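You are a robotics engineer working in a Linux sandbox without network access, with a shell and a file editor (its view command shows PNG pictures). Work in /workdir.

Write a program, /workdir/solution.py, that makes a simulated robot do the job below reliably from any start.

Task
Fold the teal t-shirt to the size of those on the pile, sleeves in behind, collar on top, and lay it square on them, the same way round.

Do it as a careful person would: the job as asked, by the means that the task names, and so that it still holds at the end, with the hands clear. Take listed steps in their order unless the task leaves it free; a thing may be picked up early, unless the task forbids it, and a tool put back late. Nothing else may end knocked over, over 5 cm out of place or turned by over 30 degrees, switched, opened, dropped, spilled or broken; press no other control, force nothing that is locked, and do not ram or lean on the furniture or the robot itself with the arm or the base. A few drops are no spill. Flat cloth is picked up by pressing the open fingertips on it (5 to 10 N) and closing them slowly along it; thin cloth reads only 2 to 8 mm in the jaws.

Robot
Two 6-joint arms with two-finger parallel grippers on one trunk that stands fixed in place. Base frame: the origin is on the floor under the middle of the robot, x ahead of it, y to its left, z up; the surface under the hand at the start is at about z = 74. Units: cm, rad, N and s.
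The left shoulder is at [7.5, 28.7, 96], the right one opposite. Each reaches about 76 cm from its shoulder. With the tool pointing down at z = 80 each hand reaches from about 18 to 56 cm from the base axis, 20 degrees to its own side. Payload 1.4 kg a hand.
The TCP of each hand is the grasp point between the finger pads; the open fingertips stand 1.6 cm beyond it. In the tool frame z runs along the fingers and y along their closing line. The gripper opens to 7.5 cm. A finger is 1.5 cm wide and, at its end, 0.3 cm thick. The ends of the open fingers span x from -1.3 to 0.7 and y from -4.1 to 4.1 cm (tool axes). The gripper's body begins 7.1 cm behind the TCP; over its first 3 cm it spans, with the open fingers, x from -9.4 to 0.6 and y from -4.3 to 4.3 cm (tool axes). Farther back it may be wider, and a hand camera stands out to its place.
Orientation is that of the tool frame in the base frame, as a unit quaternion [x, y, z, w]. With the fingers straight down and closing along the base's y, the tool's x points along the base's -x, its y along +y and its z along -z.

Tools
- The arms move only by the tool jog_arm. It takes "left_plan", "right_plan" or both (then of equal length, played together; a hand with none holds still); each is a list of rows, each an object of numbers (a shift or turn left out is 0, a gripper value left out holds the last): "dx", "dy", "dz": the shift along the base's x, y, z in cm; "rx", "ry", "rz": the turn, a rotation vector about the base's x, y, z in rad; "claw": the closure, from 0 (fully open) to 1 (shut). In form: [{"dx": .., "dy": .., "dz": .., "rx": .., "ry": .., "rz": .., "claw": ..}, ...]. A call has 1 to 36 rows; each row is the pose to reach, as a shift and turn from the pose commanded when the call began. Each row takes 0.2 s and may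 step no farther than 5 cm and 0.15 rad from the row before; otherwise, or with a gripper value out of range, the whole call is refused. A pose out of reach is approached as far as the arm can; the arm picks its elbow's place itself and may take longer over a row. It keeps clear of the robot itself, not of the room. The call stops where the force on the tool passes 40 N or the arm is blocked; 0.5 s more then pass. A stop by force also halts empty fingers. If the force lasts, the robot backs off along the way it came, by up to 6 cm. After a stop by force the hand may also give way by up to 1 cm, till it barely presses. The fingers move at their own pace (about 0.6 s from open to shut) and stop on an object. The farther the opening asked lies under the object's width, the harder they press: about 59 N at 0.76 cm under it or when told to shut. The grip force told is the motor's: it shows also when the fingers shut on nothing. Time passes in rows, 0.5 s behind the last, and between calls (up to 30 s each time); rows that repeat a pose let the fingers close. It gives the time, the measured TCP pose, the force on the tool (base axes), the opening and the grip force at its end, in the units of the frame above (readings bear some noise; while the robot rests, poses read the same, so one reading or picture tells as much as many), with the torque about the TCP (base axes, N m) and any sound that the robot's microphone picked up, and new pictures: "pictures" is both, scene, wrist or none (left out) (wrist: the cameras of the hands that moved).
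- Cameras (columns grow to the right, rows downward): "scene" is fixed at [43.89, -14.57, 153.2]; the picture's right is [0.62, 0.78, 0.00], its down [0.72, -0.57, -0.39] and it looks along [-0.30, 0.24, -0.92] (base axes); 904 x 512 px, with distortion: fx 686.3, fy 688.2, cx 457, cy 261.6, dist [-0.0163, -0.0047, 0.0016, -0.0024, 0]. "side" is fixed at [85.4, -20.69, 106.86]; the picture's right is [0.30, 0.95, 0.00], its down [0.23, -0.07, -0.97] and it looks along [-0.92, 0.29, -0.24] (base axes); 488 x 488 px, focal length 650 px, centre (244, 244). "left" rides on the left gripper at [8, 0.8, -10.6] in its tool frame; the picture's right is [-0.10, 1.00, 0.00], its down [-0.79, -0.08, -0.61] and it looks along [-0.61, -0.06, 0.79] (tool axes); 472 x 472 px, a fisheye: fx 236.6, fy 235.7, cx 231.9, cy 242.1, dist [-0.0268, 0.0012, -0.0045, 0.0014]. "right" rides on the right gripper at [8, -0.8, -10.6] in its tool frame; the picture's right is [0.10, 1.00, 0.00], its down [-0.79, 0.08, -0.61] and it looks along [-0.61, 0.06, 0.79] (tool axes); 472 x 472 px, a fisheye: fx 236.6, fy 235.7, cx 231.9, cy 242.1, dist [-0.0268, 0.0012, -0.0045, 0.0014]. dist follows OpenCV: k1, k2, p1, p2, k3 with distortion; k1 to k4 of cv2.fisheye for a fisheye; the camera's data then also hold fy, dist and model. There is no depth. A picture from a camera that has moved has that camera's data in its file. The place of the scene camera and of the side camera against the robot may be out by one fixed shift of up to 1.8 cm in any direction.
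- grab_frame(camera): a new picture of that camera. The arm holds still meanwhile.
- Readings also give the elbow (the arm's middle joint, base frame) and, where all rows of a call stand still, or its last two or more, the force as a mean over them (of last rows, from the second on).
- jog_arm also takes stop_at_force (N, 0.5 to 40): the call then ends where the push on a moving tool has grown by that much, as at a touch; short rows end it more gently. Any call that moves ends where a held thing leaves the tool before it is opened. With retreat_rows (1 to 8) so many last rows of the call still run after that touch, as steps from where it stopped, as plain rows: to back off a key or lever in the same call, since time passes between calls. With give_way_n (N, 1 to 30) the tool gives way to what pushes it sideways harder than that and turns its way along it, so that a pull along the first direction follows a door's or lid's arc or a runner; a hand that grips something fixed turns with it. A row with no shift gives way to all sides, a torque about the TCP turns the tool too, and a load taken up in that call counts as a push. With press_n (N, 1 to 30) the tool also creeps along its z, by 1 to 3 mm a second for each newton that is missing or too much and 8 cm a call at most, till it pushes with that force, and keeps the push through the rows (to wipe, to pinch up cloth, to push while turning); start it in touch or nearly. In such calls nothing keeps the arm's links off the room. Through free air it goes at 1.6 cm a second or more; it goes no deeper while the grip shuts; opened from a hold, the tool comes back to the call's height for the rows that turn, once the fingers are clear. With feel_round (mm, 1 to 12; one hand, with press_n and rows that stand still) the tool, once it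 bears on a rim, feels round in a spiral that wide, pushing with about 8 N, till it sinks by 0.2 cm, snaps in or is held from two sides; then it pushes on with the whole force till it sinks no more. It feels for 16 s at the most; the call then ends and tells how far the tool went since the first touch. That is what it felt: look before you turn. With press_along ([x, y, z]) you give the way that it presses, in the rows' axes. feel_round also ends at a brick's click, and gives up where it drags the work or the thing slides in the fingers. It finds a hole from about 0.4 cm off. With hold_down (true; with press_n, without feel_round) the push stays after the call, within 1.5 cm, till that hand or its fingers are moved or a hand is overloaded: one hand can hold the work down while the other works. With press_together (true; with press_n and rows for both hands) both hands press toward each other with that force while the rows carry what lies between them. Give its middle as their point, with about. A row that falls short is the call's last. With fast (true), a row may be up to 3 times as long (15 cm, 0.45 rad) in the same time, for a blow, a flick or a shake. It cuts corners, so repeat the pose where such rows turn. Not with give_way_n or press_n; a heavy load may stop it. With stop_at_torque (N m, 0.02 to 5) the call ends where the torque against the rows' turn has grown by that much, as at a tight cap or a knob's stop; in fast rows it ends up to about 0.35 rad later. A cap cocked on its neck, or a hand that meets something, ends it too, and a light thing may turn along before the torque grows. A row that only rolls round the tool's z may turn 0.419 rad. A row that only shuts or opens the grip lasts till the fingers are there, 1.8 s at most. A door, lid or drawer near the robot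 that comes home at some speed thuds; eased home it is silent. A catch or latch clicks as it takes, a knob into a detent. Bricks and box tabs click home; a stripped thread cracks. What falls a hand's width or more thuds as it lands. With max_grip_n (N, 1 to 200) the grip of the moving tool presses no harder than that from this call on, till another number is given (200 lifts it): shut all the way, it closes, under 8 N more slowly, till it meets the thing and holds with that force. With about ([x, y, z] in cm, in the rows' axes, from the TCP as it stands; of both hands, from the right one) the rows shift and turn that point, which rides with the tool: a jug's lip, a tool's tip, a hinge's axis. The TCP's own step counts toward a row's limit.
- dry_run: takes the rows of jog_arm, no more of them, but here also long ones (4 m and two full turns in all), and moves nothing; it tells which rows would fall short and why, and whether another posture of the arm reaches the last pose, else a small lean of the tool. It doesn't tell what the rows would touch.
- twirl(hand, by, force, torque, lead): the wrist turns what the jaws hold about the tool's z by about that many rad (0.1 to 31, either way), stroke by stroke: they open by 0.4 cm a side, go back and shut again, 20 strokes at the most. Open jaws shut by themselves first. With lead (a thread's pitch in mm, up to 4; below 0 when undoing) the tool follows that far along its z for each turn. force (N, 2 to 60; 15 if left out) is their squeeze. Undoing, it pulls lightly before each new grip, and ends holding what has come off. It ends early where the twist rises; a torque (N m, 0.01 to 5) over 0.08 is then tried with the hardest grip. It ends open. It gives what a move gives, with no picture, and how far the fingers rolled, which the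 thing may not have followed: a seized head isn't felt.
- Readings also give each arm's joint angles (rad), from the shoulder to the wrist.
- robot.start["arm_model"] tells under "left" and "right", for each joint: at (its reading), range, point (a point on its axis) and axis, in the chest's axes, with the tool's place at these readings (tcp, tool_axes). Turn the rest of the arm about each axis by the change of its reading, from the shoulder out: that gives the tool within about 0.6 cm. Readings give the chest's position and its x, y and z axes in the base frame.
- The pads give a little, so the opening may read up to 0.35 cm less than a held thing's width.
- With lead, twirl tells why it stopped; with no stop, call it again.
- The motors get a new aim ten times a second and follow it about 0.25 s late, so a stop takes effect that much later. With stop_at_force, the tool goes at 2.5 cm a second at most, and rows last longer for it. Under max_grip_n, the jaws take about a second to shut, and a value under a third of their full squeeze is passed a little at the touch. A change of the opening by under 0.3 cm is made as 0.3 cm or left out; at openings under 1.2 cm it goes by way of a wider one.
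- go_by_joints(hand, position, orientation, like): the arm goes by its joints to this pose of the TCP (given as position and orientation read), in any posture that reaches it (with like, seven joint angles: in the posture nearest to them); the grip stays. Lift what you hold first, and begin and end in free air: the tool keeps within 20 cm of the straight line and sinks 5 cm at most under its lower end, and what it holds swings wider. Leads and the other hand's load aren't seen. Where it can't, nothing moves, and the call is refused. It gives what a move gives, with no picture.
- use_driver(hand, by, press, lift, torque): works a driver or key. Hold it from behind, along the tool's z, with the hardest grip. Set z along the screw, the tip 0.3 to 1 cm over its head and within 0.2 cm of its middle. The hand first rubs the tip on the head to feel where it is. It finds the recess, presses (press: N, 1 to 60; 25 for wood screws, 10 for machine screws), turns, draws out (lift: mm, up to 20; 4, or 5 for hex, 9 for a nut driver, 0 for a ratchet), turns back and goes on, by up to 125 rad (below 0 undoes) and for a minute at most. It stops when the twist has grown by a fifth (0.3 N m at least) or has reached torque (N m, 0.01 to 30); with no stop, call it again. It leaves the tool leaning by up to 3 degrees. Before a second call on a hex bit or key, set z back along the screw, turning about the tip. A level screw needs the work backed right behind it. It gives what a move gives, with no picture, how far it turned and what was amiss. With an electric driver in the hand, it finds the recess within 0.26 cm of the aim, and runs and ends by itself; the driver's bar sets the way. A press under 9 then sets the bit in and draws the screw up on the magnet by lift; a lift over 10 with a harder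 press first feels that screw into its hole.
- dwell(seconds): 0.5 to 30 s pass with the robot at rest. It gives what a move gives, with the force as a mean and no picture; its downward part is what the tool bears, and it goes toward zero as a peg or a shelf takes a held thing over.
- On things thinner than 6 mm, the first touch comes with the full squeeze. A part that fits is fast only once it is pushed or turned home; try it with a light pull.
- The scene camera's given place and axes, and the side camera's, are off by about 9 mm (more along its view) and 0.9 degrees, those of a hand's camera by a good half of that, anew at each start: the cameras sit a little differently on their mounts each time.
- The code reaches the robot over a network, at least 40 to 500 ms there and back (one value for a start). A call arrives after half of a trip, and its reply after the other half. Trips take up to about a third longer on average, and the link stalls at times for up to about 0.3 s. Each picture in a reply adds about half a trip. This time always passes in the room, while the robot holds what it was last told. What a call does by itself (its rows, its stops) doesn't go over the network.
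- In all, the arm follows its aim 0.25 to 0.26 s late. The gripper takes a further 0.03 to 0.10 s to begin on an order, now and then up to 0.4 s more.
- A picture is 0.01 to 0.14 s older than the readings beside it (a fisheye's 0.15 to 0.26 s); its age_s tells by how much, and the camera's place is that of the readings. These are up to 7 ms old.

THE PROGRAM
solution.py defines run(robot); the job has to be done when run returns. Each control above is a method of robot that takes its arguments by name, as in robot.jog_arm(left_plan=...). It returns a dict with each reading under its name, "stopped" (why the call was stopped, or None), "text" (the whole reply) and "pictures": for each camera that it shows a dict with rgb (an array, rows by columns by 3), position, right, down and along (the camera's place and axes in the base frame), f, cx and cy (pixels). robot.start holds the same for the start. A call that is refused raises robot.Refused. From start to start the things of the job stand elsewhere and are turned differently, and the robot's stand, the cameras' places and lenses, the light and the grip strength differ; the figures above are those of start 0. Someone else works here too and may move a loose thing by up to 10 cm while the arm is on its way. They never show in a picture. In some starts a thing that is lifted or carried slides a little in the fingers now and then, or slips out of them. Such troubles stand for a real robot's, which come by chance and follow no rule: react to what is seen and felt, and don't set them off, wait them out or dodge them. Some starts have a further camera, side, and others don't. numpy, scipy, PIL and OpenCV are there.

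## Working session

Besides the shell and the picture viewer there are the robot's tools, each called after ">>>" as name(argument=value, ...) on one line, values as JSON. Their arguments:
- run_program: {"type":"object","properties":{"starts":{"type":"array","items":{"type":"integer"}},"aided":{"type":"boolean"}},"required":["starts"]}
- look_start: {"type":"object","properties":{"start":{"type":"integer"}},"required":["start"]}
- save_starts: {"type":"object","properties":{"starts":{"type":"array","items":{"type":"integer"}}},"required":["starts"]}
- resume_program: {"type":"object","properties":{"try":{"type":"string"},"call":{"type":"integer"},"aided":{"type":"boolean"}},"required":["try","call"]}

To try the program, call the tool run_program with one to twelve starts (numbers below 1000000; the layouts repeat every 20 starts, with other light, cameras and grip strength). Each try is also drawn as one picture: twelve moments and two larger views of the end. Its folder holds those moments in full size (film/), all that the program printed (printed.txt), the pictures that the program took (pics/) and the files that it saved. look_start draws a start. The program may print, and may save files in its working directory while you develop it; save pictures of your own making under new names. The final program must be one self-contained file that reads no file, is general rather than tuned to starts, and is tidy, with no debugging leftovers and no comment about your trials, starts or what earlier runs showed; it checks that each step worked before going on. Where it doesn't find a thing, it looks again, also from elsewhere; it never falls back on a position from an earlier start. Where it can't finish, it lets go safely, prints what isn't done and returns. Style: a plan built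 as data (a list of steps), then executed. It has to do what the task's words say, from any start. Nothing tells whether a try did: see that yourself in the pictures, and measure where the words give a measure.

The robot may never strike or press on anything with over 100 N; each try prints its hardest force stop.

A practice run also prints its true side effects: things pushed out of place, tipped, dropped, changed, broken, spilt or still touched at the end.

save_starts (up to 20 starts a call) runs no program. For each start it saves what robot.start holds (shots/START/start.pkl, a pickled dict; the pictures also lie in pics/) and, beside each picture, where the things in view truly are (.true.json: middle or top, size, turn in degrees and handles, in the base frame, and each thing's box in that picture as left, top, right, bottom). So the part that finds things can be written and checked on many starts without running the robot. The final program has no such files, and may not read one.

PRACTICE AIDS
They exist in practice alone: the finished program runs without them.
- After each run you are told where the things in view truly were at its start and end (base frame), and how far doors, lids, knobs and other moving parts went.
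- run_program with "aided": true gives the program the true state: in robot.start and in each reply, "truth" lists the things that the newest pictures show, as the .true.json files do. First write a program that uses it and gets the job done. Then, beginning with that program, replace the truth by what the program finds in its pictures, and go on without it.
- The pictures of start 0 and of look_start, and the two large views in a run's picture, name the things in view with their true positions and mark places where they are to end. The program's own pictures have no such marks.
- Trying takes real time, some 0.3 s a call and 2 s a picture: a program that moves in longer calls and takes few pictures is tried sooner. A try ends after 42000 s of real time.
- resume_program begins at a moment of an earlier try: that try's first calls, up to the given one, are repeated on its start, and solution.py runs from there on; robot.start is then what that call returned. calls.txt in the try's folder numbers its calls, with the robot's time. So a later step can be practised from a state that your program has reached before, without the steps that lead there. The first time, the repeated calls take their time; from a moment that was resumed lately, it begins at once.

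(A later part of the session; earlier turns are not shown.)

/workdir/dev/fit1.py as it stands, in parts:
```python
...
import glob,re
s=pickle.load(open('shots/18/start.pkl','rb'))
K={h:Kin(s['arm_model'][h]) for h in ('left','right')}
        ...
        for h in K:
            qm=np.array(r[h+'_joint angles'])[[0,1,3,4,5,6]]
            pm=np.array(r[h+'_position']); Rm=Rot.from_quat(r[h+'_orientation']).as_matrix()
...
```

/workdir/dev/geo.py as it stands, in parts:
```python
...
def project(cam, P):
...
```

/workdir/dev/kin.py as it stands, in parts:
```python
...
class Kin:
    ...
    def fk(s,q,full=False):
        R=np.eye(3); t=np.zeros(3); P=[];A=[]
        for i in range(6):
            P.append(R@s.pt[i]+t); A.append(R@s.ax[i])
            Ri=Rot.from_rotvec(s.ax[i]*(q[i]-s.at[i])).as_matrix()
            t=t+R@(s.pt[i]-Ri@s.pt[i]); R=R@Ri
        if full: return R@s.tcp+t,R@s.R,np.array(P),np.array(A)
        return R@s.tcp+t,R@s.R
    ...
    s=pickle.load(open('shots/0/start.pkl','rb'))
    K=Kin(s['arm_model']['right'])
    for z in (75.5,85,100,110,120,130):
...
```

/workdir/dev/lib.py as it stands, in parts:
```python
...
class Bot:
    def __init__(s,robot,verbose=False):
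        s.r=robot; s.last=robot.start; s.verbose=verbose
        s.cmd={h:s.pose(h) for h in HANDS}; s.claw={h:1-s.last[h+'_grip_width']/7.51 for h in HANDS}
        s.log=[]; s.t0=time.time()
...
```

View /workdir/view/a.jpg

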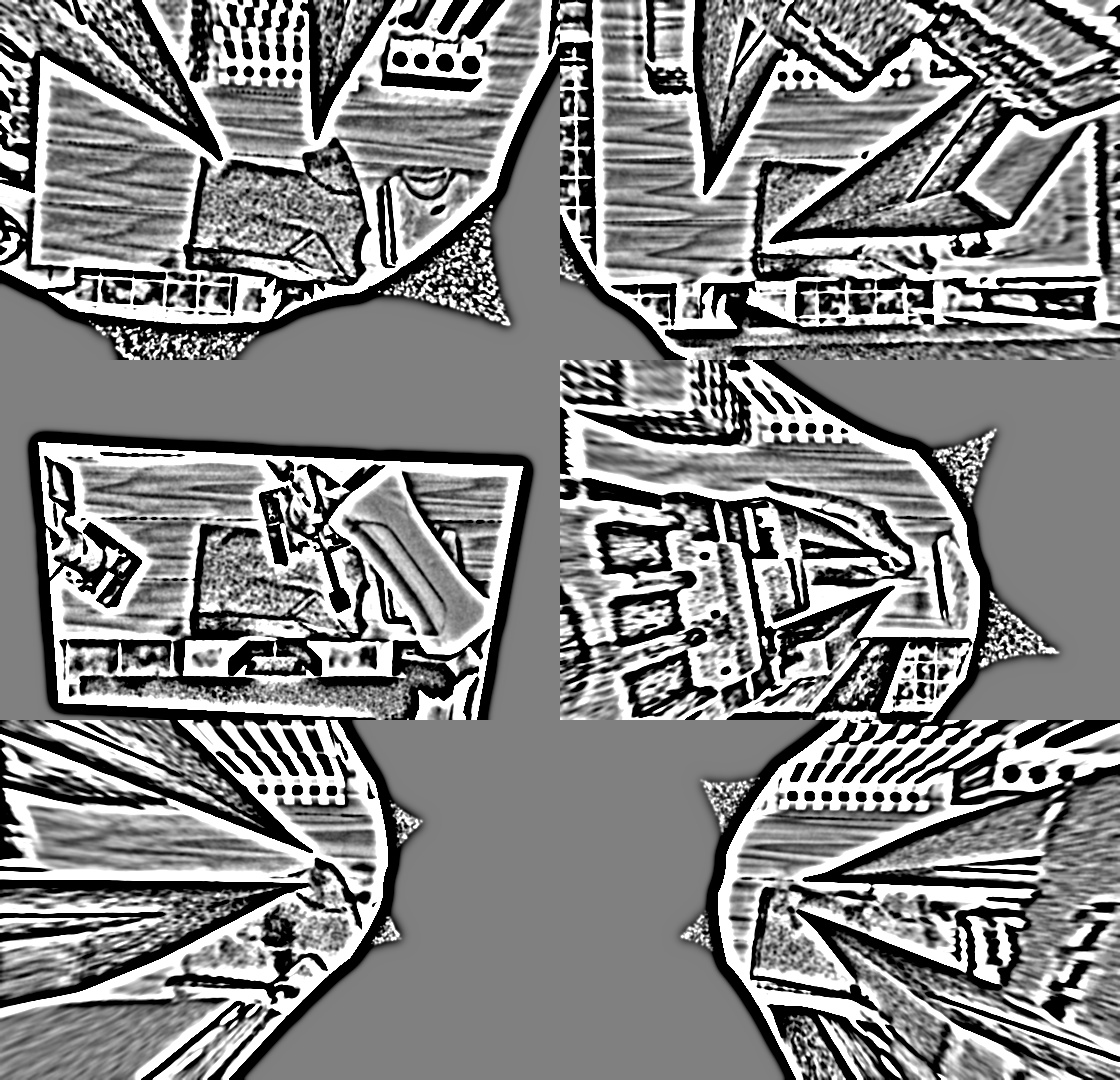

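```bash
cd /workdir && cat > dev/manh.py <<'E'
import sys; sys.path.insert(0,'dev')
from geo import *
from scipy.spatial.transform import Rotation as Rot
def rays(cam,uv):
    u=(uv[...,0]-cam['cx'])/cam['f']; v=(uv[...,1]-cam['cy'])/cam.get('fy',cam['f']); k=cam.get('dist')
    if cam.get('model')=='fisheye':
        td=np.hypot(u,v)+1e-9; th=td.copy()
        for _ in range(6):
            t2=th*th; th=td/(1+t2*(k[0]+t2*(k[1]+t2*(k[2]+t2*k[3]))))
        d=np.stack([u/td*np.sin(th),v/td*np.sin(th),np.cos(th)],-1)
    else:
        x,y=u.copy(),v.copy()
        if k is not None:
            for _ in range(6):
                r2=x*x+y*y; s=1+r2*(k[0]+r2*(k[1]+r2*k[4]))
                x,y=(u-2*k[2]*x*y-k[3]*(r2+2*x*x))/s,(v-k[2]*(r2+2*y*y)-2*k[3]*x*y)/s
        d=np.stack([x,y,np.ones_like(x)],-1); d/=np.linalg.norm(d,axis=-1,keepdims=True)
    return d@np.array([cam['right'],cam['down'],cam['along']])
LSD=cv2.createLineSegmentDetector(cv2.LSD_REFINE_STD,scale=1.0)
def segments(cam):
    g=cv2.cvtColor(cam['rgb'],cv2.COLOR_RGB2GRAY).astype(np.float32)
    g=cv2.GaussianBlur(g,(0,0),0.9); g=(np.sqrt(g/255)*255).astype(np.uint8)
    S=LSD.detect(g)[0].reshape(-1,2,2)
    return S
def manhattan(cam,show=None):
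    S=segments(cam); L=np.linalg.norm(S[:,0]-S[:,1],axis=1); S=S[L>10]; L=L[L>10]
    if cam.get('model')=='fisheye':
        r=np.linalg.norm(S-[cam['cx'],cam['cy']],axis=2).max(1); ok=r<245; S=S[ok]; L=L[ok]
    D=rays(cam,S); n=np.cross(D[:,0],D[:,1]); n/=np.linalg.norm(n,axis=1)[:,None]; m=D.sum(1); m/=np.linalg.norm(m,axis=1)[:,None]
    R=np.eye(3); sig=np.radians(0.25)+0.25/L
    for it,wide in enumerate(np.radians([5,5,4,3,2.5,2,1.5,1,.7,.5,.3,0,0,0,0])):
        N=n@R.T; M=m@R.T
        sn=np.sqrt(np.maximum(1-M*M,0.02)); e=N/sn
        s=(sig+wide)[:,None]; w=1/(1+(e/(1.5*s))**2)**2/s**2
        w*=np.abs(e)==np.abs(e).min(1,keepdims=True)
        H=np.eye(3)/np.radians(4)**2; g=-Rot.from_matrix(R).as_rotvec()/np.radians(4)**2
        for a in range(3):
            J=np.cross(N,np.eye(3)[a])/sn[:,a:a+1]
            H+=(J*w[:,a:a+1]).T@J; g-=J.T@(w[:,a]*e[:,a])
        R=Rot.from_rotvec(np.linalg.solve(H,g)).as_matrix()@R
    if show is not None:
        im=cv2.resize(cam['rgb'][:,:,::-1],None,fx=1,fy=1).copy()
        for i in range(len(S)):
            a=np.abs(e[i]).argmin(); c=[(0,0,255),(0,255,0),(255,0,0)][a] if abs(e[i,a])<2*sig[i] else (255,255,255)
            cv2.line(im,tuple(S[i,0].astype(int)),tuple(S[i,1].astype(int)),c,1)
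        show.append(im)
    return R,np.degrees(np.sqrt(np.diag(np.linalg.inv(H))))
if __name__=='__main__':
    np.set_printoptions(precision=1,suppress=True,linewidth=200); show=[]
    for k in range(20):
        s=pickle.load(open(f'shots/{k}/start.pkl','rb')); o=f'{k:2d}'
        for c in ('left','right','scene','side'):
            if c not in s['pictures']: continue
            R,sd=manhattan(s['pictures'][c],show if c=='right' else None)
            o+=f' {c} {np.degrees(Rot.from_matrix(R).as_rotvec())} sd {sd.max():.2f}'
        print(o)
    cv2.imwrite('view/a.jpg',np.vstack([np.hstack(show[i:i+3]) for i in (0,3)]))
E
python dev/manh.py
```

```text
 0 left [ 1.3 -0.3  1.9] sd 0.15 right [-1.3  2.3 -0.5] sd 0.24 scene [1.  0.4 0.6] sd 0.12 side [-0.1 -0.6  0.6] sd 0.07
 1 left [ 0.4 -1.1  0.8] sd 0.16 right [-1.4  0.3 -0.4] sd 0.15 scene [ 0.1 -0.5  0.1] sd 0.10 side [ 0.5 -0.  -0.5] sd 0.12
 2 left [ 0.3 -0.7 -1.5] sd 0.13 right [-1.4  1.   0. ] sd 0.13 scene [ 0.1 -0.4  0. ] sd 0.17 side [-0.5  0.2  0.1] sd 0.11
 3 left [1.7 1.3 0.4] sd 0.17 right [-0.7  1.1  0.5] sd 0.18 scene [-1.4 -3.9 -0.8] sd 0.46 side [-0.1 -0.6 -0.1] sd 0.16
 4 left [ 2.5  2.1 -4.2] sd 0.16 right [-1.   0.9  0.3] sd 0.13 scene [ 0.8 -2.3 -0.8] sd 0.46 side [ 0.3 -0.2  0.4] sd 0.14
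 5 left [-1.3 -3.3 -1.6] sd 0.14 right [ 0.8 -2.   0. ] sd 0.18 scene [0.7 0.7 0.7] sd 0.18 side [-1.2 -0.7  1.3] sd 0.34
 6 left [ 0.3 -0.8  3. ] sd 0.19 right [-1.3  1.1 -2.2] sd 0.17 scene [0.2 0.4 0.3] sd 0.20 side [ 0.   0.2 -0.4] sd 0.29
 7 left [2.9 0.5 2.6] sd 0.13 right [ 0.9 -4.1 -2.1] sd 0.17 scene [-0.4  1.6  0.4] sd 0.25 side [-0.2 -0.1  0. ] sd 0.16
 8 left [ 2.   1.5 -1. ] sd 0.13 right [-1.5 -0.6 -0.8] sd 0.21 scene [1.2 2.7 0.1] sd 0.18 side [-0.2 -0.  -0. ] sd 0.23
 9 left [-1.4 -3.7 -1.9] sd 0.17 right [0.  0.7 3. ] sd 0.19 scene [-0.6 -2.6 -0.7] sd 0.21 side [ 0.3 -0.1 -0.6] sd 0.18
10 left [ 0.9 -2.4  0. ] sd 0.16 right [ 0.1  1.8 -2.3] sd 0.18 scene [-1.3 -1.5 -1. ] sd 0.14 side [-0.7  0.5 -0.2] sd 0.17
11 left [ 1.5 -1.1  1.6] sd 0.13 right [-0.1 -0.7  0.4] sd 0.14 scene [0.3 0.5 0.4] sd 0.15 side [-0.   1.  -0.2] sd 0.06
12 left [-0.1 -1.5 -2.4] sd 0.20 right [1.  1.8 0.7] sd 0.15 scene [-0.3 -0.6  0.4] sd 0.22 side [ 1.1 -0.4  1.4] sd 0.12
13 left [ 5.3 -0.4 -0.9] sd 0.16 right [0.5 0.8 4. ] sd 0.16 scene [ 0.2 -2.1 -0.1] sd 0.12 side [-0.3  0.9 -0.1] sd 0.10
14 left [-0.7  1.1  0.3] sd 0.22 right [-1.  -0.4 -0.6] sd 0.20 scene [-0.2 -0.3  0.3] sd 0.25 side [-0.  -0.4 -0.4] sd 0.14
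15 left [-2.4 -2.9  3. ] sd 0.14 right [-0.4 -0.4 -0.4] sd 0.13 scene [0.8 2.9 0.2] sd 0.28 side [0.7 0.7 0.4] sd 0.10
16 left [0.6 1.8 1. ] sd 0.14 right [-1.9  2.8 -0.6] sd 0.21 scene [-0.1 -0.3 -0.5] sd 0.23 side [0.3 0.1 0.5] sd 0.09
17 left [1.4 1.9 3.3] sd 0.13 right [-0.6  0.3  0.5] sd 0.22 scene [-0.4 -0.7  0. ] sd 0.14 side [-0.2  0.7  0.1] sd 0.14
18 left [-0.4  1.5  1.2] sd 0.14 right [-0.   1.3  1. ] sd 0.16 scene [-4.4 -0.4 -0.1] sd 0.11 side [ 0.4 -0.2 -0.3] sd 0.14
19 left [0.5 0.3 0.2] sd 0.16 right [-0.9  0.8 -1. ] sd 0.15 scene [ 0.   0.1 -0.5] sd 0.16 side [-0.2 -0.   0.2] sd 0.11
```

View /workdir/view/a.jpg

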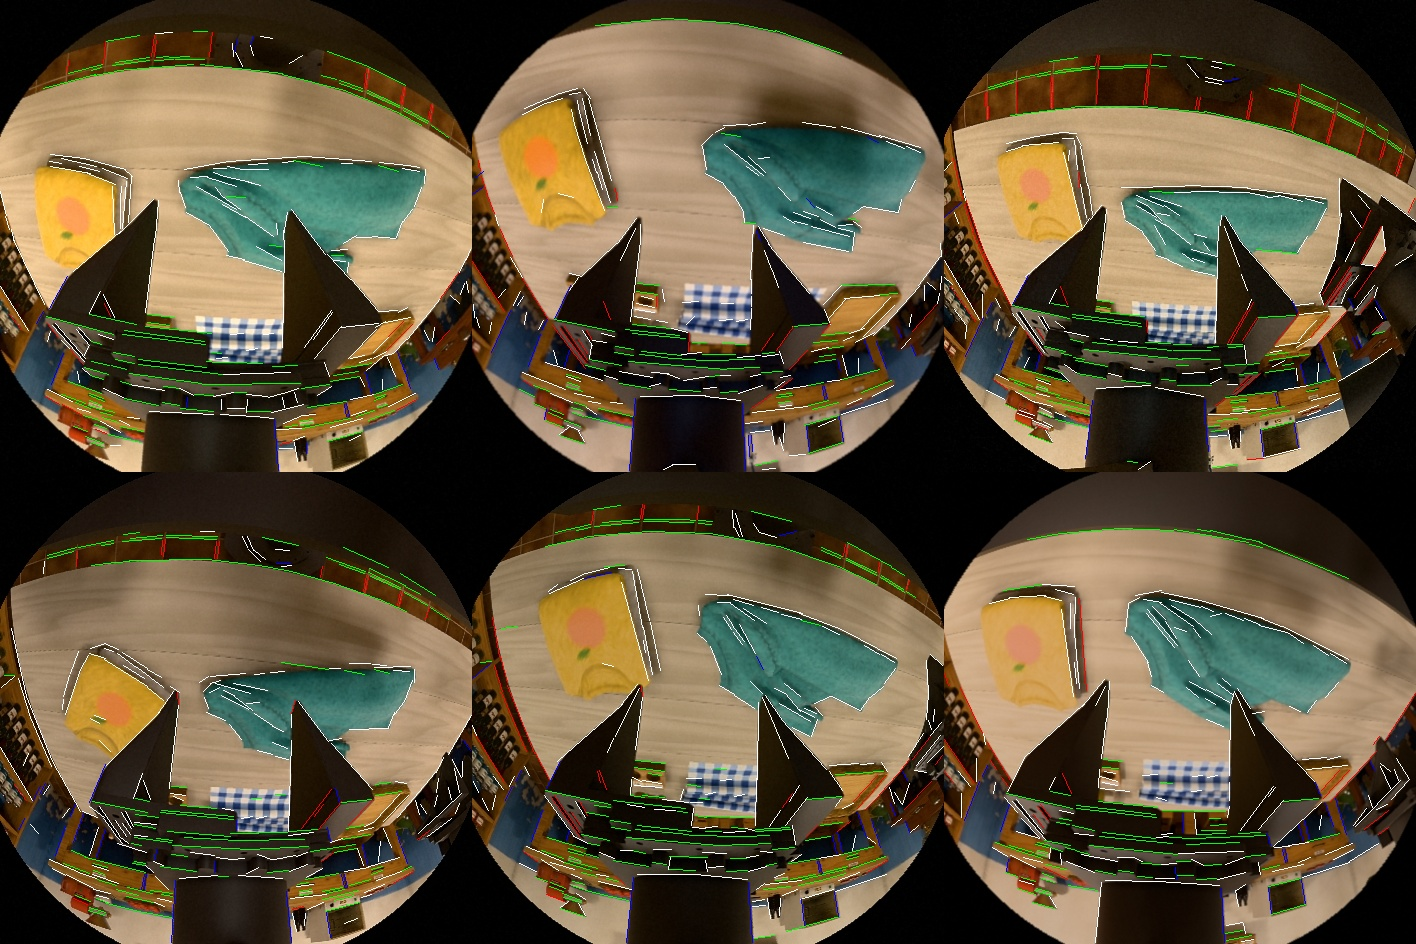

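```bash
cd /workdir && cat > dev/t2.py <<'E'
import sys; sys.path.insert(0,'dev')
from manh import *
np.set_printoptions(precision=2,suppress=True,linewidth=200)
out=[]; crops=[]
for h in ('left','right'):
    acc=[]
    for k in range(20):
        s=pickle.load(open(f'shots/{k}/start.pkl','rb')); cam=s['pictures'][h]
        p=np.array(s[h+'_position']); R=Rot.from_quat(s[h+'_orientation']).as_matrix()
        if k<6: print(h,k,R.T@(cam['position']-p),R.T@cam['along'],R.T@cam['right'],cam['f'],cam['cx'],cam['cy'],cam['dist'],cam['rgb'].shape)
        # equidistant canonical view about tool axis tilted by 38 deg
        a=np.radians(np.arange(-60,60,0.2)); U,V=np.meshgrid(a,a); th=np.hypot(U,V)+1e-9
        d=np.stack([U/th*np.sin(th),V/th*np.sin(th),np.cos(th)],-1)@np.array([[0,1,0],[-0.79,0,-0.61],[-0.61,0,0.79]])@R.T
        uv=project(cam,cam['position']+d).astype(np.float32)
        im=cv2.remap(cam['rgb'],uv[...,0],uv[...,1],cv2.INTER_LINEAR); acc.append(im.max(2)<70)
        if k<8:
            im=cam['rgb'][:,:,::-1].copy(); im=cv2.resize(im,None,fx=2,fy=2,interpolation=cv2.INTER_CUBIC)
            for x in (-1.3,0.7):
                for y in (-3.75,3.75):
                    q=project(cam,p+R@[x,y,1.6]); cv2.circle(im,tuple(np.round(2*q+0.5).astype(int)),2,(0,0,255) if x>0 else (0,255,0),-1)
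            crops.append(im[370:530,280:660])
    im=(np.mean(acc,0)*255).astype(np.uint8); im=cv2.cvtColor(im,cv2.COLOR_GRAY2BGR)
    for i in range(0,600,50):
        for j in range(0,600,50): cv2.circle(im,(i,j),1,(0,0,255),-1)
    out.append(im)
cv2.imwrite('view/a.jpg',np.hstack(out))
cv2.imwrite('view/b.jpg',np.vstack([np.hstack(crops[i:i+4]) for i in range(0,16,4)]))
E
python dev/t2.py
```

```text
left 0 [  7.95   0.8  -10.62] [-0.61 -0.06  0.79] [-0.1  1.   0. ] 236.6 231.9 242.1 [-0.03  0.   -0.    0.  ] (472, 472, 3)
left 1 [  7.99   0.8  -10.59] [-0.61 -0.06  0.79] [-0.1  1.   0. ] 236.6 231.9 242.1 [-0.03  0.   -0.    0.  ] (472, 472, 3)
left 2 [  7.95   0.71 -10.61] [-0.61 -0.06  0.79] [-0.1  1.  -0. ] 236.6 231.9 242.1 [-0.03  0.   -0.    0.  ] (472, 472, 3)
left 3 [  7.93   0.73 -10.6 ] [-0.61 -0.06  0.79] [-0.1  1.   0. ] 236.6 231.9 242.1 [-0.03  0.   -0.    0.  ] (472, 472, 3)
left 4 [  7.98   0.75 -10.62] [-0.61 -0.06  0.79] [-0.1  1.  -0. ] 236.6 231.9 242.1 [-0.03  0.   -0.    0.  ] (472, 472, 3)
left 5 [  7.93   0.83 -10.62] [-0.61 -0.06  0.79] [-0.1  1.   0. ] 236.6 231.9 242.1 [-0.03  0.   -0.    0.  ] (472, 472, 3)
right 0 [  7.95  -0.72 -10.7 ] [-0.61  0.06  0.79] [ 0.1  1.  -0. ] 236.6 231.9 242.1 [-0.03  0.   -0.    0.  ] (472, 472, 3)
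right 1 [  8.04  -0.77 -10.68] [-0.61  0.06  0.79] [0.1 1.  0. ] 236.6 231.9 242.1 [-0.03  0.   -0.    0.  ] (472, 472, 3)
right 2 [  7.96  -0.87 -10.68] [-0.61  0.06  0.79] [ 0.1  1.  -0. ] 236.6 231.9 242.1 [-0.03  0.   -0.    0.  ] (472, 472, 3)
right 3 [  7.96  -0.86 -10.68] [-0.61  0.06  0.79] [0.1 1.  0. ] 236.6 231.9 242.1 [-0.03  0.   -0.    0.  ] (472, 472, 3)
right 4 [  8.03  -0.8  -10.69] [-0.61  0.06  0.79] [0.1 1.  0. ] 236.6 231.9 242.1 [-0.03  0.   -0.    0.  ] (472, 472, 3)
right 5 [  7.89  -0.69 -10.68] [-0.61  0.06  0.79] [ 0.1  1.  -0. ] 236.6 231.9 242.1 [-0.03  0.   -0.    0.  ] (472, 472, 3)
```

View /workdir/view/a.jpg

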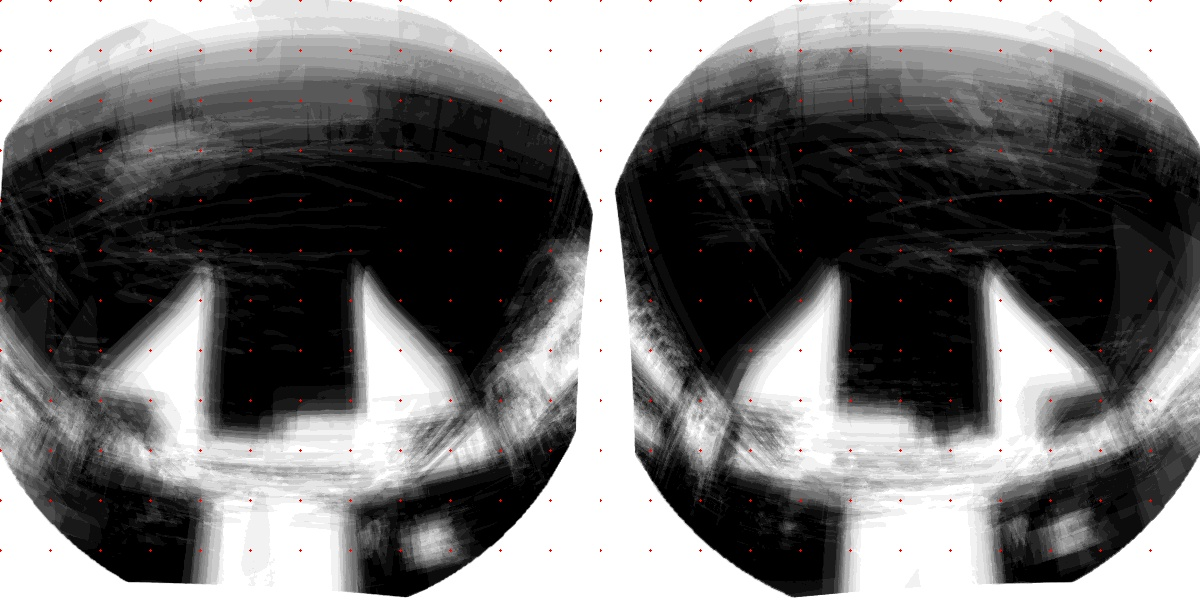

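View /workdir/view/b.jpg

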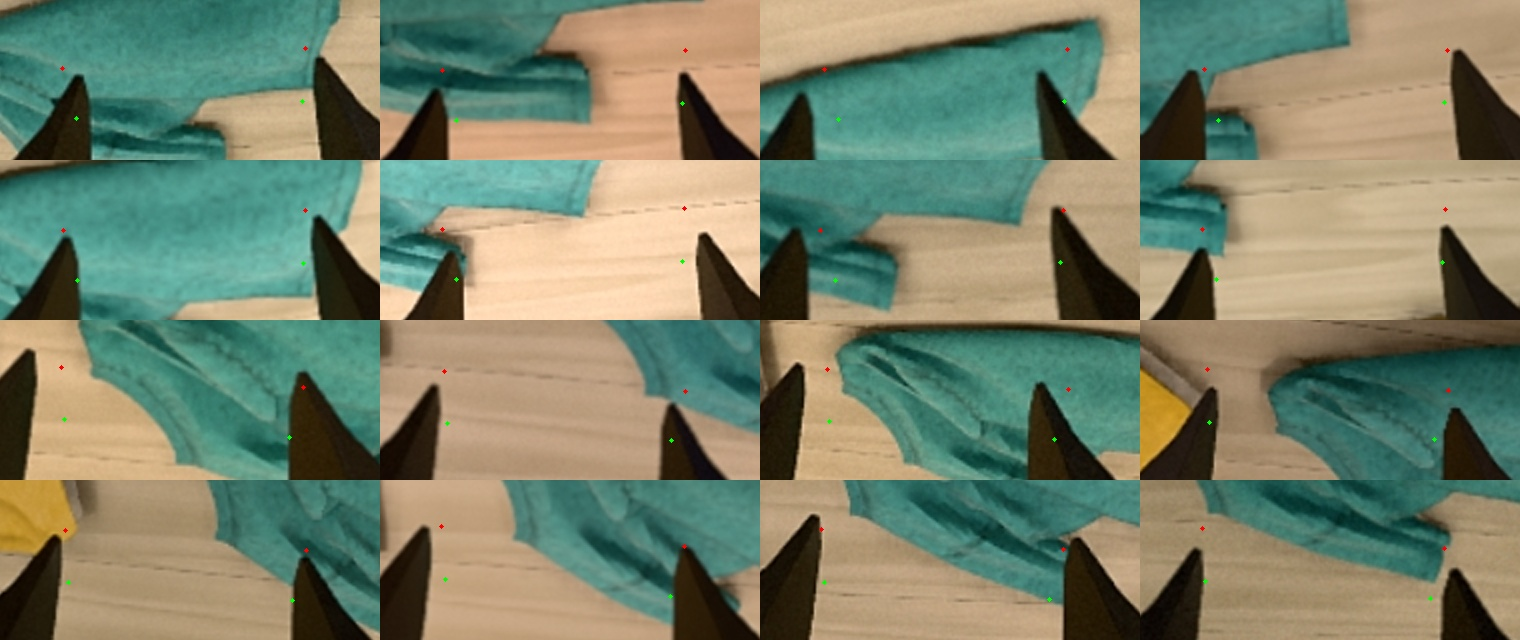

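```bash
mkdir -p /workdir/src && cd /workdir && cat > dev/t3.py <<'E'
import sys; sys.path.insert(0,'dev')
from manh import *
np.set_printoptions(precision=2,suppress=True,linewidth=200)
def tip(cam,guess):
    u,v=np.round(guess).astype(int); w=cv2.GaussianBlur(cam['rgb'][v-24:v+40,u-26:u+27,1],(0,0),0.6)
    w=cv2.resize(w,None,fx=3,fy=3,interpolation=cv2.INTER_CUBIC).astype(float)
    lo=np.percentile(w[-30:],15); hi=np.percentile(w[:90],30)
    n,lab,st,_=cv2.connectedComponentsWithStats((w<lo+0.4*(hi-lo)).astype(np.uint8))
    k=np.bincount(lab[-1],minlength=n)[1:].argmax()+1
    ys,xs=np.nonzero(lab==k); top=ys<ys.min()+6
    return np.array([u-26+(xs[top].mean()-1)/3,v-24+(ys.min()-1)/3])
out=[]
for h in ('left','right'):
    acc=[]; E=[]
    for k in range(20):
        s=pickle.load(open(f'shots/{k}/start.pkl','rb')); cam=dict(s['pictures'][h])
        p=np.array(s[h+'_position']); R=Rot.from_quat(s[h+'_orientation']).as_matrix()
        T=np.array([[0.4,y,1.6] for y in (-3.9,3.9)])@R.T+p
        uv=np.array([tip(cam,g) for g in project(cam,T)]); D=rays(cam,uv)
        A=[np.eye(3)-np.outer(d,d) for d in D]
        c=np.linalg.solve(A[0]+A[1],A[0]@T[0]+A[1]@T[1]); res=np.linalg.norm(A[0]@(T[0]-c))
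        E.append(np.r_[R.T@(c-cam['position']),res]); cam['position']=c
        Z,Y=np.meshgrid(np.arange(4,-16,-0.04),np.arange(-12,12,0.04),indexing='ij')
        uv=project(cam,np.stack([0*Y,Y,Z],-1)@R.T+p).astype(np.float32)
        acc.append(cv2.remap(cam['rgb'],uv[...,0],uv[...,1],cv2.INTER_LINEAR))
    E=np.array(E); print(h,E.mean(0),E.std(0),np.abs(E).max(0))
    im=np.clip((np.mean(acc,0)/255)**0.6*300,0,255).astype(np.uint8)[:,:,::-1].copy()
    for i in range(0,600,50):
        for j in range(0,500,50): cv2.circle(im,(i,j),1,(0,0,255),-1)
    out.append(im)
cv2.imwrite('view/a.jpg',np.hstack(out))
E
python dev/t3.py
```

```text
left [-0.15  0.11  0.2   0.04] [0.5  0.38 0.51 0.07] [1.15 0.9  1.37 0.34]
right [-0.29  0.14  0.23  0.02] [0.49 0.33 0.55 0.02] [1.36 0.95 1.11 0.06]
```

View /workdir/view/a.jpg

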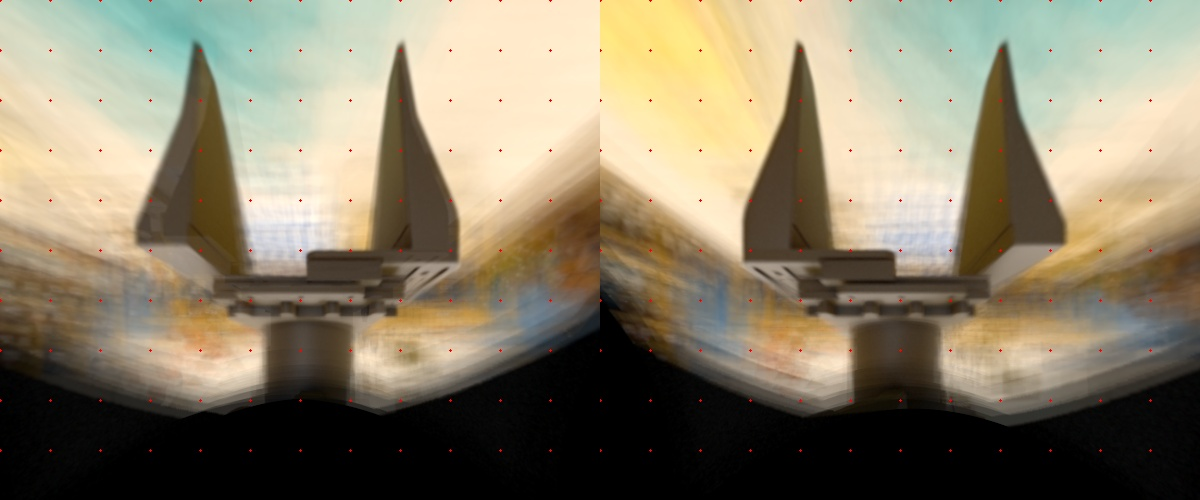

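```bash
cd /workdir && cat > src/a_head.py <<'E'
"""Fold the teal t-shirt and lay it on the pile.

Lengths are in cm in the robot's base frame, angles in degrees unless noted.
"""
import cv2
import numpy as np
from scipy.spatial.transform import Rotation

HANDS = ("left", "right")
TABLE = 74.0                # height of the table top
OPEN = 7.5                  # widest opening of a gripper
TIP = 1.6                   # the fingertips stand this far beyond the TCP


class Trouble(Exception):
    """A step did not work."""


def unit(vector):
    return np.asarray(vector, float) / np.linalg.norm(vector)


def at(xy, z):
    return np.array([xy[0], xy[1], z], float)


def bearing(vector):
    return float(np.degrees(np.arctan2(vector[1], vector[0])))


def toward(angle):
    return np.array([np.cos(np.radians(angle)), np.sin(np.radians(angle))])


def turn_matrix(vector):
    return cv2.Rodrigues(np.asarray(vector, float))[0]


def turn_vector(matrix):
    return Rotation.from_matrix(matrix).as_rotvec()


E
cat > src/b_view.py <<'E'
# ------------------------------------------------------------------ cameras

MAP_ORIGIN = np.array([8.0, -66.0])     # the table as a picture from above:
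MAP_SIZE = (300, 460)                   # columns run along x, rows along y
MAP_SCALE = 4.0                         # pixels per cm
MAP_XY = MAP_ORIGIN + np.stack(np.meshgrid(*map(np.arange, MAP_SIZE)), -1) / MAP_SCALE


def tealness(rgb):
    """Over 1 on the teal shirt."""
    red, green, blue = np.moveaxis(rgb.astype(np.float32), -1, 0)
    return np.where(blue < 1.35 * green + 5, (green - red) / (green + red + 30) / 0.085, 0)


def yellowness(rgb):
    """Over 1 on the top shirt of the pile and on its print."""
    red, green, blue = np.moveaxis(rgb.astype(np.float32), -1, 0)
    warm = (red + green) / 2
    return np.where(red > 0.9 * green, (warm - blue) / (warm + blue + 40) / 0.27, 0)


class View:
    """A picture of a hand's fisheye camera, with the tool's pose as it was read."""

    def __init__(self, picture, tcp, tool, opening):
        self.rgb = np.asarray(picture["rgb"])
        self.focal = np.array([picture["f"], picture.get("fy", picture["f"])])
        self.centre = np.array([picture["cx"], picture["cy"]])
        self.dist = np.asarray(picture["dist"], float)
        self.axes = np.array([picture[name] for name in ("right", "down", "along")], float)
        self.place = np.array(picture["position"], float)
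        self.tcp, self.tool, self.opening = tcp, tool, opening
        self.turn = np.eye(3)

    def stretch(self, angle):
        return 1 + sum(k * angle ** (2 * i + 2) for i, k in enumerate(self.dist[:4]))

    def pixels(self, points):
        local = (points - self.place) @ self.axes.T
        radius = np.hypot(local[..., 0], local[..., 1]) + 1e-9
        angle = np.minimum(np.arctan2(radius, local[..., 2]), 1.4)
        return self.centre + self.focal * local[..., :2] * (angle * self.stretch(angle) / radius)[..., None]

    def rays(self, pixels):
        flat = (pixels - self.centre) / self.focal
        radius = np.linalg.norm(flat, axis=-1, keepdims=True) + 1e-9
        angle = radius
        for _ in range(5):
            angle = radius / self.stretch(angle)
        return np.concatenate([flat / radius * np.sin(angle), np.cos(angle)], -1) @ self.axes

    def clear(self, rays, margin=0.35):
        """Which rays lie in the picture's circle and pass by the hand's own gripper."""
        local, eye = rays @ self.tool, (self.place - self.tcp) @ self.tool
        reach = eye[0] / np.maximum(-local[..., 0], 1e-3)
        side, depth = np.abs(eye[1] + reach * local[..., 1]), eye[2] + reach * local[..., 2]
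        shut = (OPEN - self.opening) / 2
        outer = np.interp(depth, [-9.0, -8.8, -6.5, -4.8, -0.5, 2.3], [1.8, 4.2, 6.6, 6.6, 4.9, 4.2])
        inner = np.interp(depth, [-5.9, -5.7, 0.0, 2.3], [-9.0, 2.5, 3.4, 3.9])
        hidden = ((depth < 2.3 + margin) & (side > inner - shut - margin)
                  & (side < outer - shut * (depth > -6.5) + margin))
        return ~hidden & (rays @ self.axes[2] > np.cos(1.06))

    def fingertip(self, guess):
        """The pixel of the dark finger's point near a guessed pixel."""
        column, row = np.round(guess).astype(int)
        patch = cv2.GaussianBlur(self.rgb[row - 26:row + 40, column - 26:column + 27, 1], (0, 0), 0.6)
        patch = cv2.resize(patch, None, fx=3, fy=3, interpolation=cv2.INTER_CUBIC).astype(float)
        dark, light = np.percentile(patch[-30:], 15), np.percentile(patch[:90], 30)
        count, labels = cv2.connectedComponents((patch <= dark + 0.4 * abs(light - dark)).astype(np.uint8))
        rows, columns = np.nonzero(labels == 1 + np.bincount(labels[-1], minlength=count)[1:].argmax())
        point = [columns[rows < rows.min() + 6].mean(), rows.min()]
        return np.array([column - 26, row - 26]) + (np.array(point) - 1) / 3

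    def mount(self):
        """The camera's place in the tool frame, from where it sees the open fingertips; or None."""
        half = self.opening / 2 + 0.15
        tips = self.tcp + np.array([[0.65, -half, TIP], [0.65, half, TIP]]) @ self.tool.T
        rays = self.rays(np.array([self.fingertip(guess) for guess in self.pixels(tips)]))
        across = [np.eye(3) - np.outer(ray, ray) for ray in rays]
        place = np.linalg.solve(across[0] + across[1], across[0] @ tips[0] + across[1] @ tips[1])
        if np.linalg.norm(across[0] @ (tips[0] - place)) > 0.09 or np.linalg.norm(place - self.place) > 2.2:
            return None
        return (place - self.tcp) @ self.tool

    def room_edges(self):
        """Rays to both ends of the straight edges that belong to neither gripper nor shirts."""
        grey = cv2.GaussianBlur(cv2.cvtColor(self.rgb, cv2.COLOR_RGB2GRAY).astype(np.float32), (0, 0), 0.9)
        found = cv2.createLineSegmentDetector(cv2.LSD_REFINE_STD, 1.0).detect(np.uint8(np.sqrt(grey * 255)))[0]
        ends = np.zeros((0, 2, 2)) if found is None else found.reshape(-1, 2, 2).astype(float)
        length = np.linalg.norm(ends[:, 0] - ends[:, 1], axis=1)
        middle = ends.mean(1)
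        cloth = cv2.dilate(np.uint8(tealness(cv2.blur(self.rgb, (5, 5))) > 2), np.ones((15, 15)))
        column, row = np.clip(middle.astype(int), 0, np.array(grey.shape[::-1]) - 1).T
        keep = (length > 9) & self.clear(self.rays(middle), 0.6) & (cloth[row, column] == 0)
        return self.rays(ends[keep]), length[keep]

    def put_right(self, mount):
        """Turn the pose about the TCP until the room's edges run along the base's axes."""
        self.place = self.tcp + self.tool @ mount
        ends, length = self.room_edges()
        normals = np.cross(ends[:, 0], ends[:, 1])
        normals /= np.linalg.norm(normals, axis=1, keepdims=True)
        middles = ends.sum(1) / np.linalg.norm(ends.sum(1), axis=1, keepdims=True)
        lever = np.sqrt(np.maximum(1 - middles ** 2, 0.05))
        noise = (np.radians(0.25) + 0.25 / length)[:, None]
        prior = np.radians(3.5) ** -2

        steps = np.radians(np.arange(-7.5, 7.6, 1.25))
        trials = np.stack(np.meshgrid(steps, steps, steps), -1).reshape(-1, 3)
        miss = np.abs(normals @ Rotation.from_rotvec(trials).as_matrix().transpose(0, 2, 1)) / lever
        votes = np.exp(-(miss.min(2) / (noise[:, 0] + np.radians(0.8))) ** 2) @ length
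        turn = turn_matrix(trials[np.argmax(votes * (1 - 0.02 * prior * (trials ** 2).sum(1)))])

        for slack in np.radians([1.0, 0.7, 0.5, 0.3, 0.15, 0, 0, 0]):
            turned = normals @ turn.T
            miss = turned / lever
            weight = (noise + slack) ** -2 / (1 + (miss / (1.5 * (noise + slack))) ** 2) ** 2
            weight *= np.abs(miss) == np.abs(miss).min(1, keepdims=True)
            hessian, slope = prior * np.eye(3), prior * turn_vector(turn)
            for axis in range(3):
                rate = np.cross(turned, np.eye(3)[axis]) / lever[:, [axis]]
                hessian += (rate * weight[:, [axis]]).T @ rate
                slope += rate.T @ (weight[:, axis] * miss[:, axis])
            turn = turn_matrix(-np.linalg.solve(hessian, slope)) @ turn
        self.turn, self.tool, self.axes = turn, turn @ self.tool, self.axes @ turn.T
        self.place = self.tcp + self.tool @ mount
        self.doubt = np.degrees(np.sqrt(np.diag(np.linalg.inv(hessian))))

    def from_above(self, height):
        """The map's colours as if all lay at this height, and which of its pixels are in sight."""
        points = np.dstack([MAP_XY, np.full(MAP_XY.shape[:2], height)])
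        pixels = self.pixels(points).astype(np.float32)
        rays = (points - self.place) / np.linalg.norm(points - self.place, axis=-1, keepdims=True)
        inside = (pixels > 1).all(-1) & (pixels < np.array(self.rgb.shape[1::-1]) - 2).all(-1)
        colours = cv2.remap(self.rgb, pixels[..., 0], pixels[..., 1], cv2.INTER_LINEAR)
        return colours, inside & self.clear(rays)


E
cat > dev/t4.py <<'E'
import sys,pickle,glob,time; sys.path.insert(0,'dev')
exec(open('src/a_head.py').read()+open('src/b_view.py').read())
from kin import Kin
np.set_printoptions(precision=1,suppress=True,linewidth=200)
s=pickle.load(open('shots/18/start.pkl','rb')); K={h:Kin(s['arm_model'][h]) for h in HANDS}
def mk(r,h): return View(r['pictures'][h],np.array(r[h+'_position']),Rotation.from_quat(r[h+'_orientation']).as_matrix(),r[h+'_grip_width'])
for d in sys.argv[1:]:
    L=pickle.load(open(f'runs/{d}/log.pkl','rb'))
    for h in HANDS:
        rs=[r for r in L if h in r['pictures'] and h+'_position' in r]
        M=[mk(r,h).mount() for r in rs if r[h+'_grip_width']>7]; print(d,h,[None if m is None else np.round(m,2).tolist() for m in M])
        m=np.median([m for m in M if m is not None],0); A=[];B=[];o=[]
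        for r in rs:
            v=mk(r,h); t=time.time(); v.put_right(m); t=time.time()-t; e=np.degrees(turn_vector(v.turn))
            q=np.array(r[h+'_joint angles'])[[0,1,3,4,5,6]]; p,R,P,ax=K[h].fk(q,True)
            A.append(np.c_[ax[[0,1,4,5]].T,R[:,:2]*0.3]); B.append(e); o.append(f"   {r['tag']:8s} {e} sd{v.doubt} t{t:.2f}")
        A=np.vstack(A); B=np.hstack(B); x=np.linalg.solve(A.T@A+0.05*np.eye(6),A.T@B); res=(B-A@x).reshape(-1,3)
        for a,b in zip(o,res): print(a,'res',b)
        print('   fit',x)
E
python dev/t4.py 005_start18 005_start38
```

```text
005_start18 left [[7.94, 1.18, -9.85], [7.96, 1.16, -9.83], [7.95, 1.17, -9.82]]
   over     [ 0.4 -0.7  1.3] sd[0.1 0.2 0.1] t0.06 res [ 0.5 -0.8  0.2]
   pinch    [ 0.1 -0.1  1.2] sd[0.2 0.2 0.1] t0.03 res [ 0.2 -0.2  0.1]
   lift     [-1.1 -0.   0.5] sd[0.1 0.2 0.1] t0.08 res [-0.3 -0.1 -0.1]
   lay      [0.3 0.3 1.3] sd[0.1 0.2 0.1] t0.04 res [0.3 0.1 0.2]
   look     [-0.4 -0.2 -1.2] sd[0.1 0.2 0.1] t0.05 res [-0.4 -0.4 -2.3]
   over2    [0.5 0.1 2.5] sd[0.2 0.2 0.2] t0.04 res [ 0.7 -0.2  1.4]
   pinch2   [-0.2  0.7  1.3] sd[0.2 0.3 0.2] t0.03 res [-0.   0.4  0.2]
   fold2    [0.5 1.1 1.3] sd[0.1 0.2 0.2] t0.03 res [0.6 0.8 0.2]
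   look     [-0.7 -0.4  0.6] sd[0.1 0.2 0.1] t0.05 res [-0.7 -0.7 -0.5]
   over3    [-0.1  1.3 -0.3] sd[0.1 0.2 0.1] t0.04 res [-0.3  0.8 -1.4]
   pinch3   [-0.5 -0.   1.1] sd[0.1 0.1 0.1] t0.03 res [-0.7 -0.5 -0. ]
   fold3    [1.4 0.8 1.1] sd[0.1 0.1 0.1] t0.05 res [1.2 0.1 0. ]
   look     [-0.4 -0.6  3.1] sd[0.1 0.2 0.1] t0.05 res [-0.4 -0.8  2. ]
   fit [-0.1  0.4 -0.4  1.  -1.3  0.5]
005_start18 right [[8.04, -0.62, -10.63], [8.05, -0.64, -10.66], [7.87, -0.72, -10.34], [8.06, -0.6, -10.69]]
   over     [-0.7  1.1  1.1] sd[0.1 0.2 0.1] t0.04 res [ 0.1 -0.4 -0.1]
   pinch    [-0.5  1.5  1.4] sd[0.1 0.3 0.2] t0.04 res [ 0.3 -0.   0.2]
   lift     [-1.9  1.8  1.3] sd[0.1 0.1 0.1] t0.06 res [-0.3  0.2  0.6]
   lay      [-1.3  1.2  1. ] sd[0.1 0.1 0.1] t0.04 res [-0.4 -0.1 -0.2]
   look     [-0.7  0.4  3.5] sd[0.2 0.2 0.1] t0.05 res [-0.1 -0.1  2.3]
   over2    [-1.   1.7  0.1] sd[0.1 0.2 0.2] t0.04 res [-0.4  0.6 -1.2]
   pinch2   [-0.7  1.   1.2] sd[0.2 0.2 0.2] t0.04 res [-0.1 -0.1 -0.1]
   fold2    [-0.9  0.7  0.7] sd[0.1 0.2 0.1] t0.04 res [ 0.  -0.5 -0.6]
   look     [-1.  0.  2.] sd[0.2 0.2 0.1] t0.05 res [-0.4 -0.5  0.8]
   over3    [ 1.7  1.4 -0.6] sd[0.2 0.2 0.1] t0.05 res [ 1.1  0.2 -1.8]
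   look     [-0.3  0.4  1.4] sd[0.2 0.2 0.1] t0.05 res [ 0.3 -0.2  0.2]
   fit [ 0.   1.2  0.4 -1.2 -1.9 -0.7]
005_start38 left [[8.29, 1.16, -11.11], [8.27, 1.18, -11.08], [8.29, 1.17, -11.05]]
   over     [-0.2 -0.2  0.7] sd[0.1 0.2 0.1] t0.05 res [0.4 0.2 0.2]
   pinch    [-0.5 -0.8  0.5] sd[0.1 0.3 0.1] t0.04 res [ 0.  -0.4  0. ]
   lift     [-0.9 -0.5 -0.3] sd[0.1 0.2 0.1] t0.09 res [ 0.1 -0.1 -0.3]
   lay      [-0.5 -0.5  0.7] sd[0.1 0.2 0.1] t0.04 res [ 0.1 -0.2  0.2]
   look     [-0.5 -1.  -0.9] sd[0.1 0.2 0.1] t0.05 res [-0.2 -0.3 -1.5]
   over2    [-0.4 -0.1  1.1] sd[0.1 0.2 0.2] t0.05 res [0.1 0.1 0.7]
   pinch2   [-0.6 -0.5  0.9] sd[0.2 0.2 0.1] t0.04 res [-0.  -0.3  0.4]
   fold2    [-0.2  0.6  1. ] sd[0.1 0.1 0.2] t0.04 res [0.4 0.8 0.5]
   look     [-0.7 -0.6  0.3] sd[0.1 0.2 0.1] t0.06 res [-0.3  0.  -0.2]
   look     [-0.8 -0.9  0.4] sd[0.1 0.2 0.1] t0.05 res [-0.4 -0.2 -0.1]
   fit [ 0.3 -0.6 -0.2  0.8  0.4 -0.5]
005_start38 right [[7.21, -0.67, -9.7], [7.23, -0.69, -9.74], [7.17, -0.66, -9.71]]
   over     [-0.2 -0.7  2. ] sd[0.1 0.3 0.1] t0.04 res [-0.  -1.9  0.2]
   pinch    [-0.   1.3  2. ] sd[0.2 0.3 0.2] t0.03 res [0.2 0.1 0.2]
   lift     [-1.9  1.4  2.2] sd[0.1 0.2 0.1] t0.05 res [-0.2  0.4  0.6]
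   lay      [-1.4  1.8  1.8] sd[0.1 0.1 0.1] t0.04 res [-1.   0.9  0. ]
   look     [-0.6 -0.8  3.8] sd[0.2 0.2 0.1] t0.05 res [ 0.4 -1.3  2. ]
   over2    [-0.4  0.8  1.3] sd[0.2 0.2 0.3] t0.04 res [-0.2  0.3 -0.4]
   pinch2   [-0.1  0.5  1.5] sd[0.1 0.2 0.2] t0.03 res [ 0.2  0.  -0.2]
   fold2    [0.1 1.2 1.1] sd[0.1 0.2 0.1] t0.03 res [ 0.6  0.2 -0.7]
   look     [-1.6  0.5  2.2] sd[0.2 0.2 0.1] t0.04 res [-0.5  0.   0.4]
   over3    [-1.1  2.1  0.7] sd[0.2 0.2 0.1] t0.04 res [-0.8  1.2 -1.2]
   pinch3   [0.7 0.8 1.5] sd[0.2 0.2 0.1] t0.04 res [ 1.   0.1 -0.3]
   fold3    [-3.3  0.2  1.7] sd[0.2 0.1 0.1] t0.04 res [-1.6  0.7  0.4]
   look     [ 0.3 -1.1  0.7] sd[0.2 0.2 0.1] t0.04 res [ 1.4 -1.6 -1.1]
   fit [ 0.   1.3  0.  -1.8  0.2 -1.4]
```

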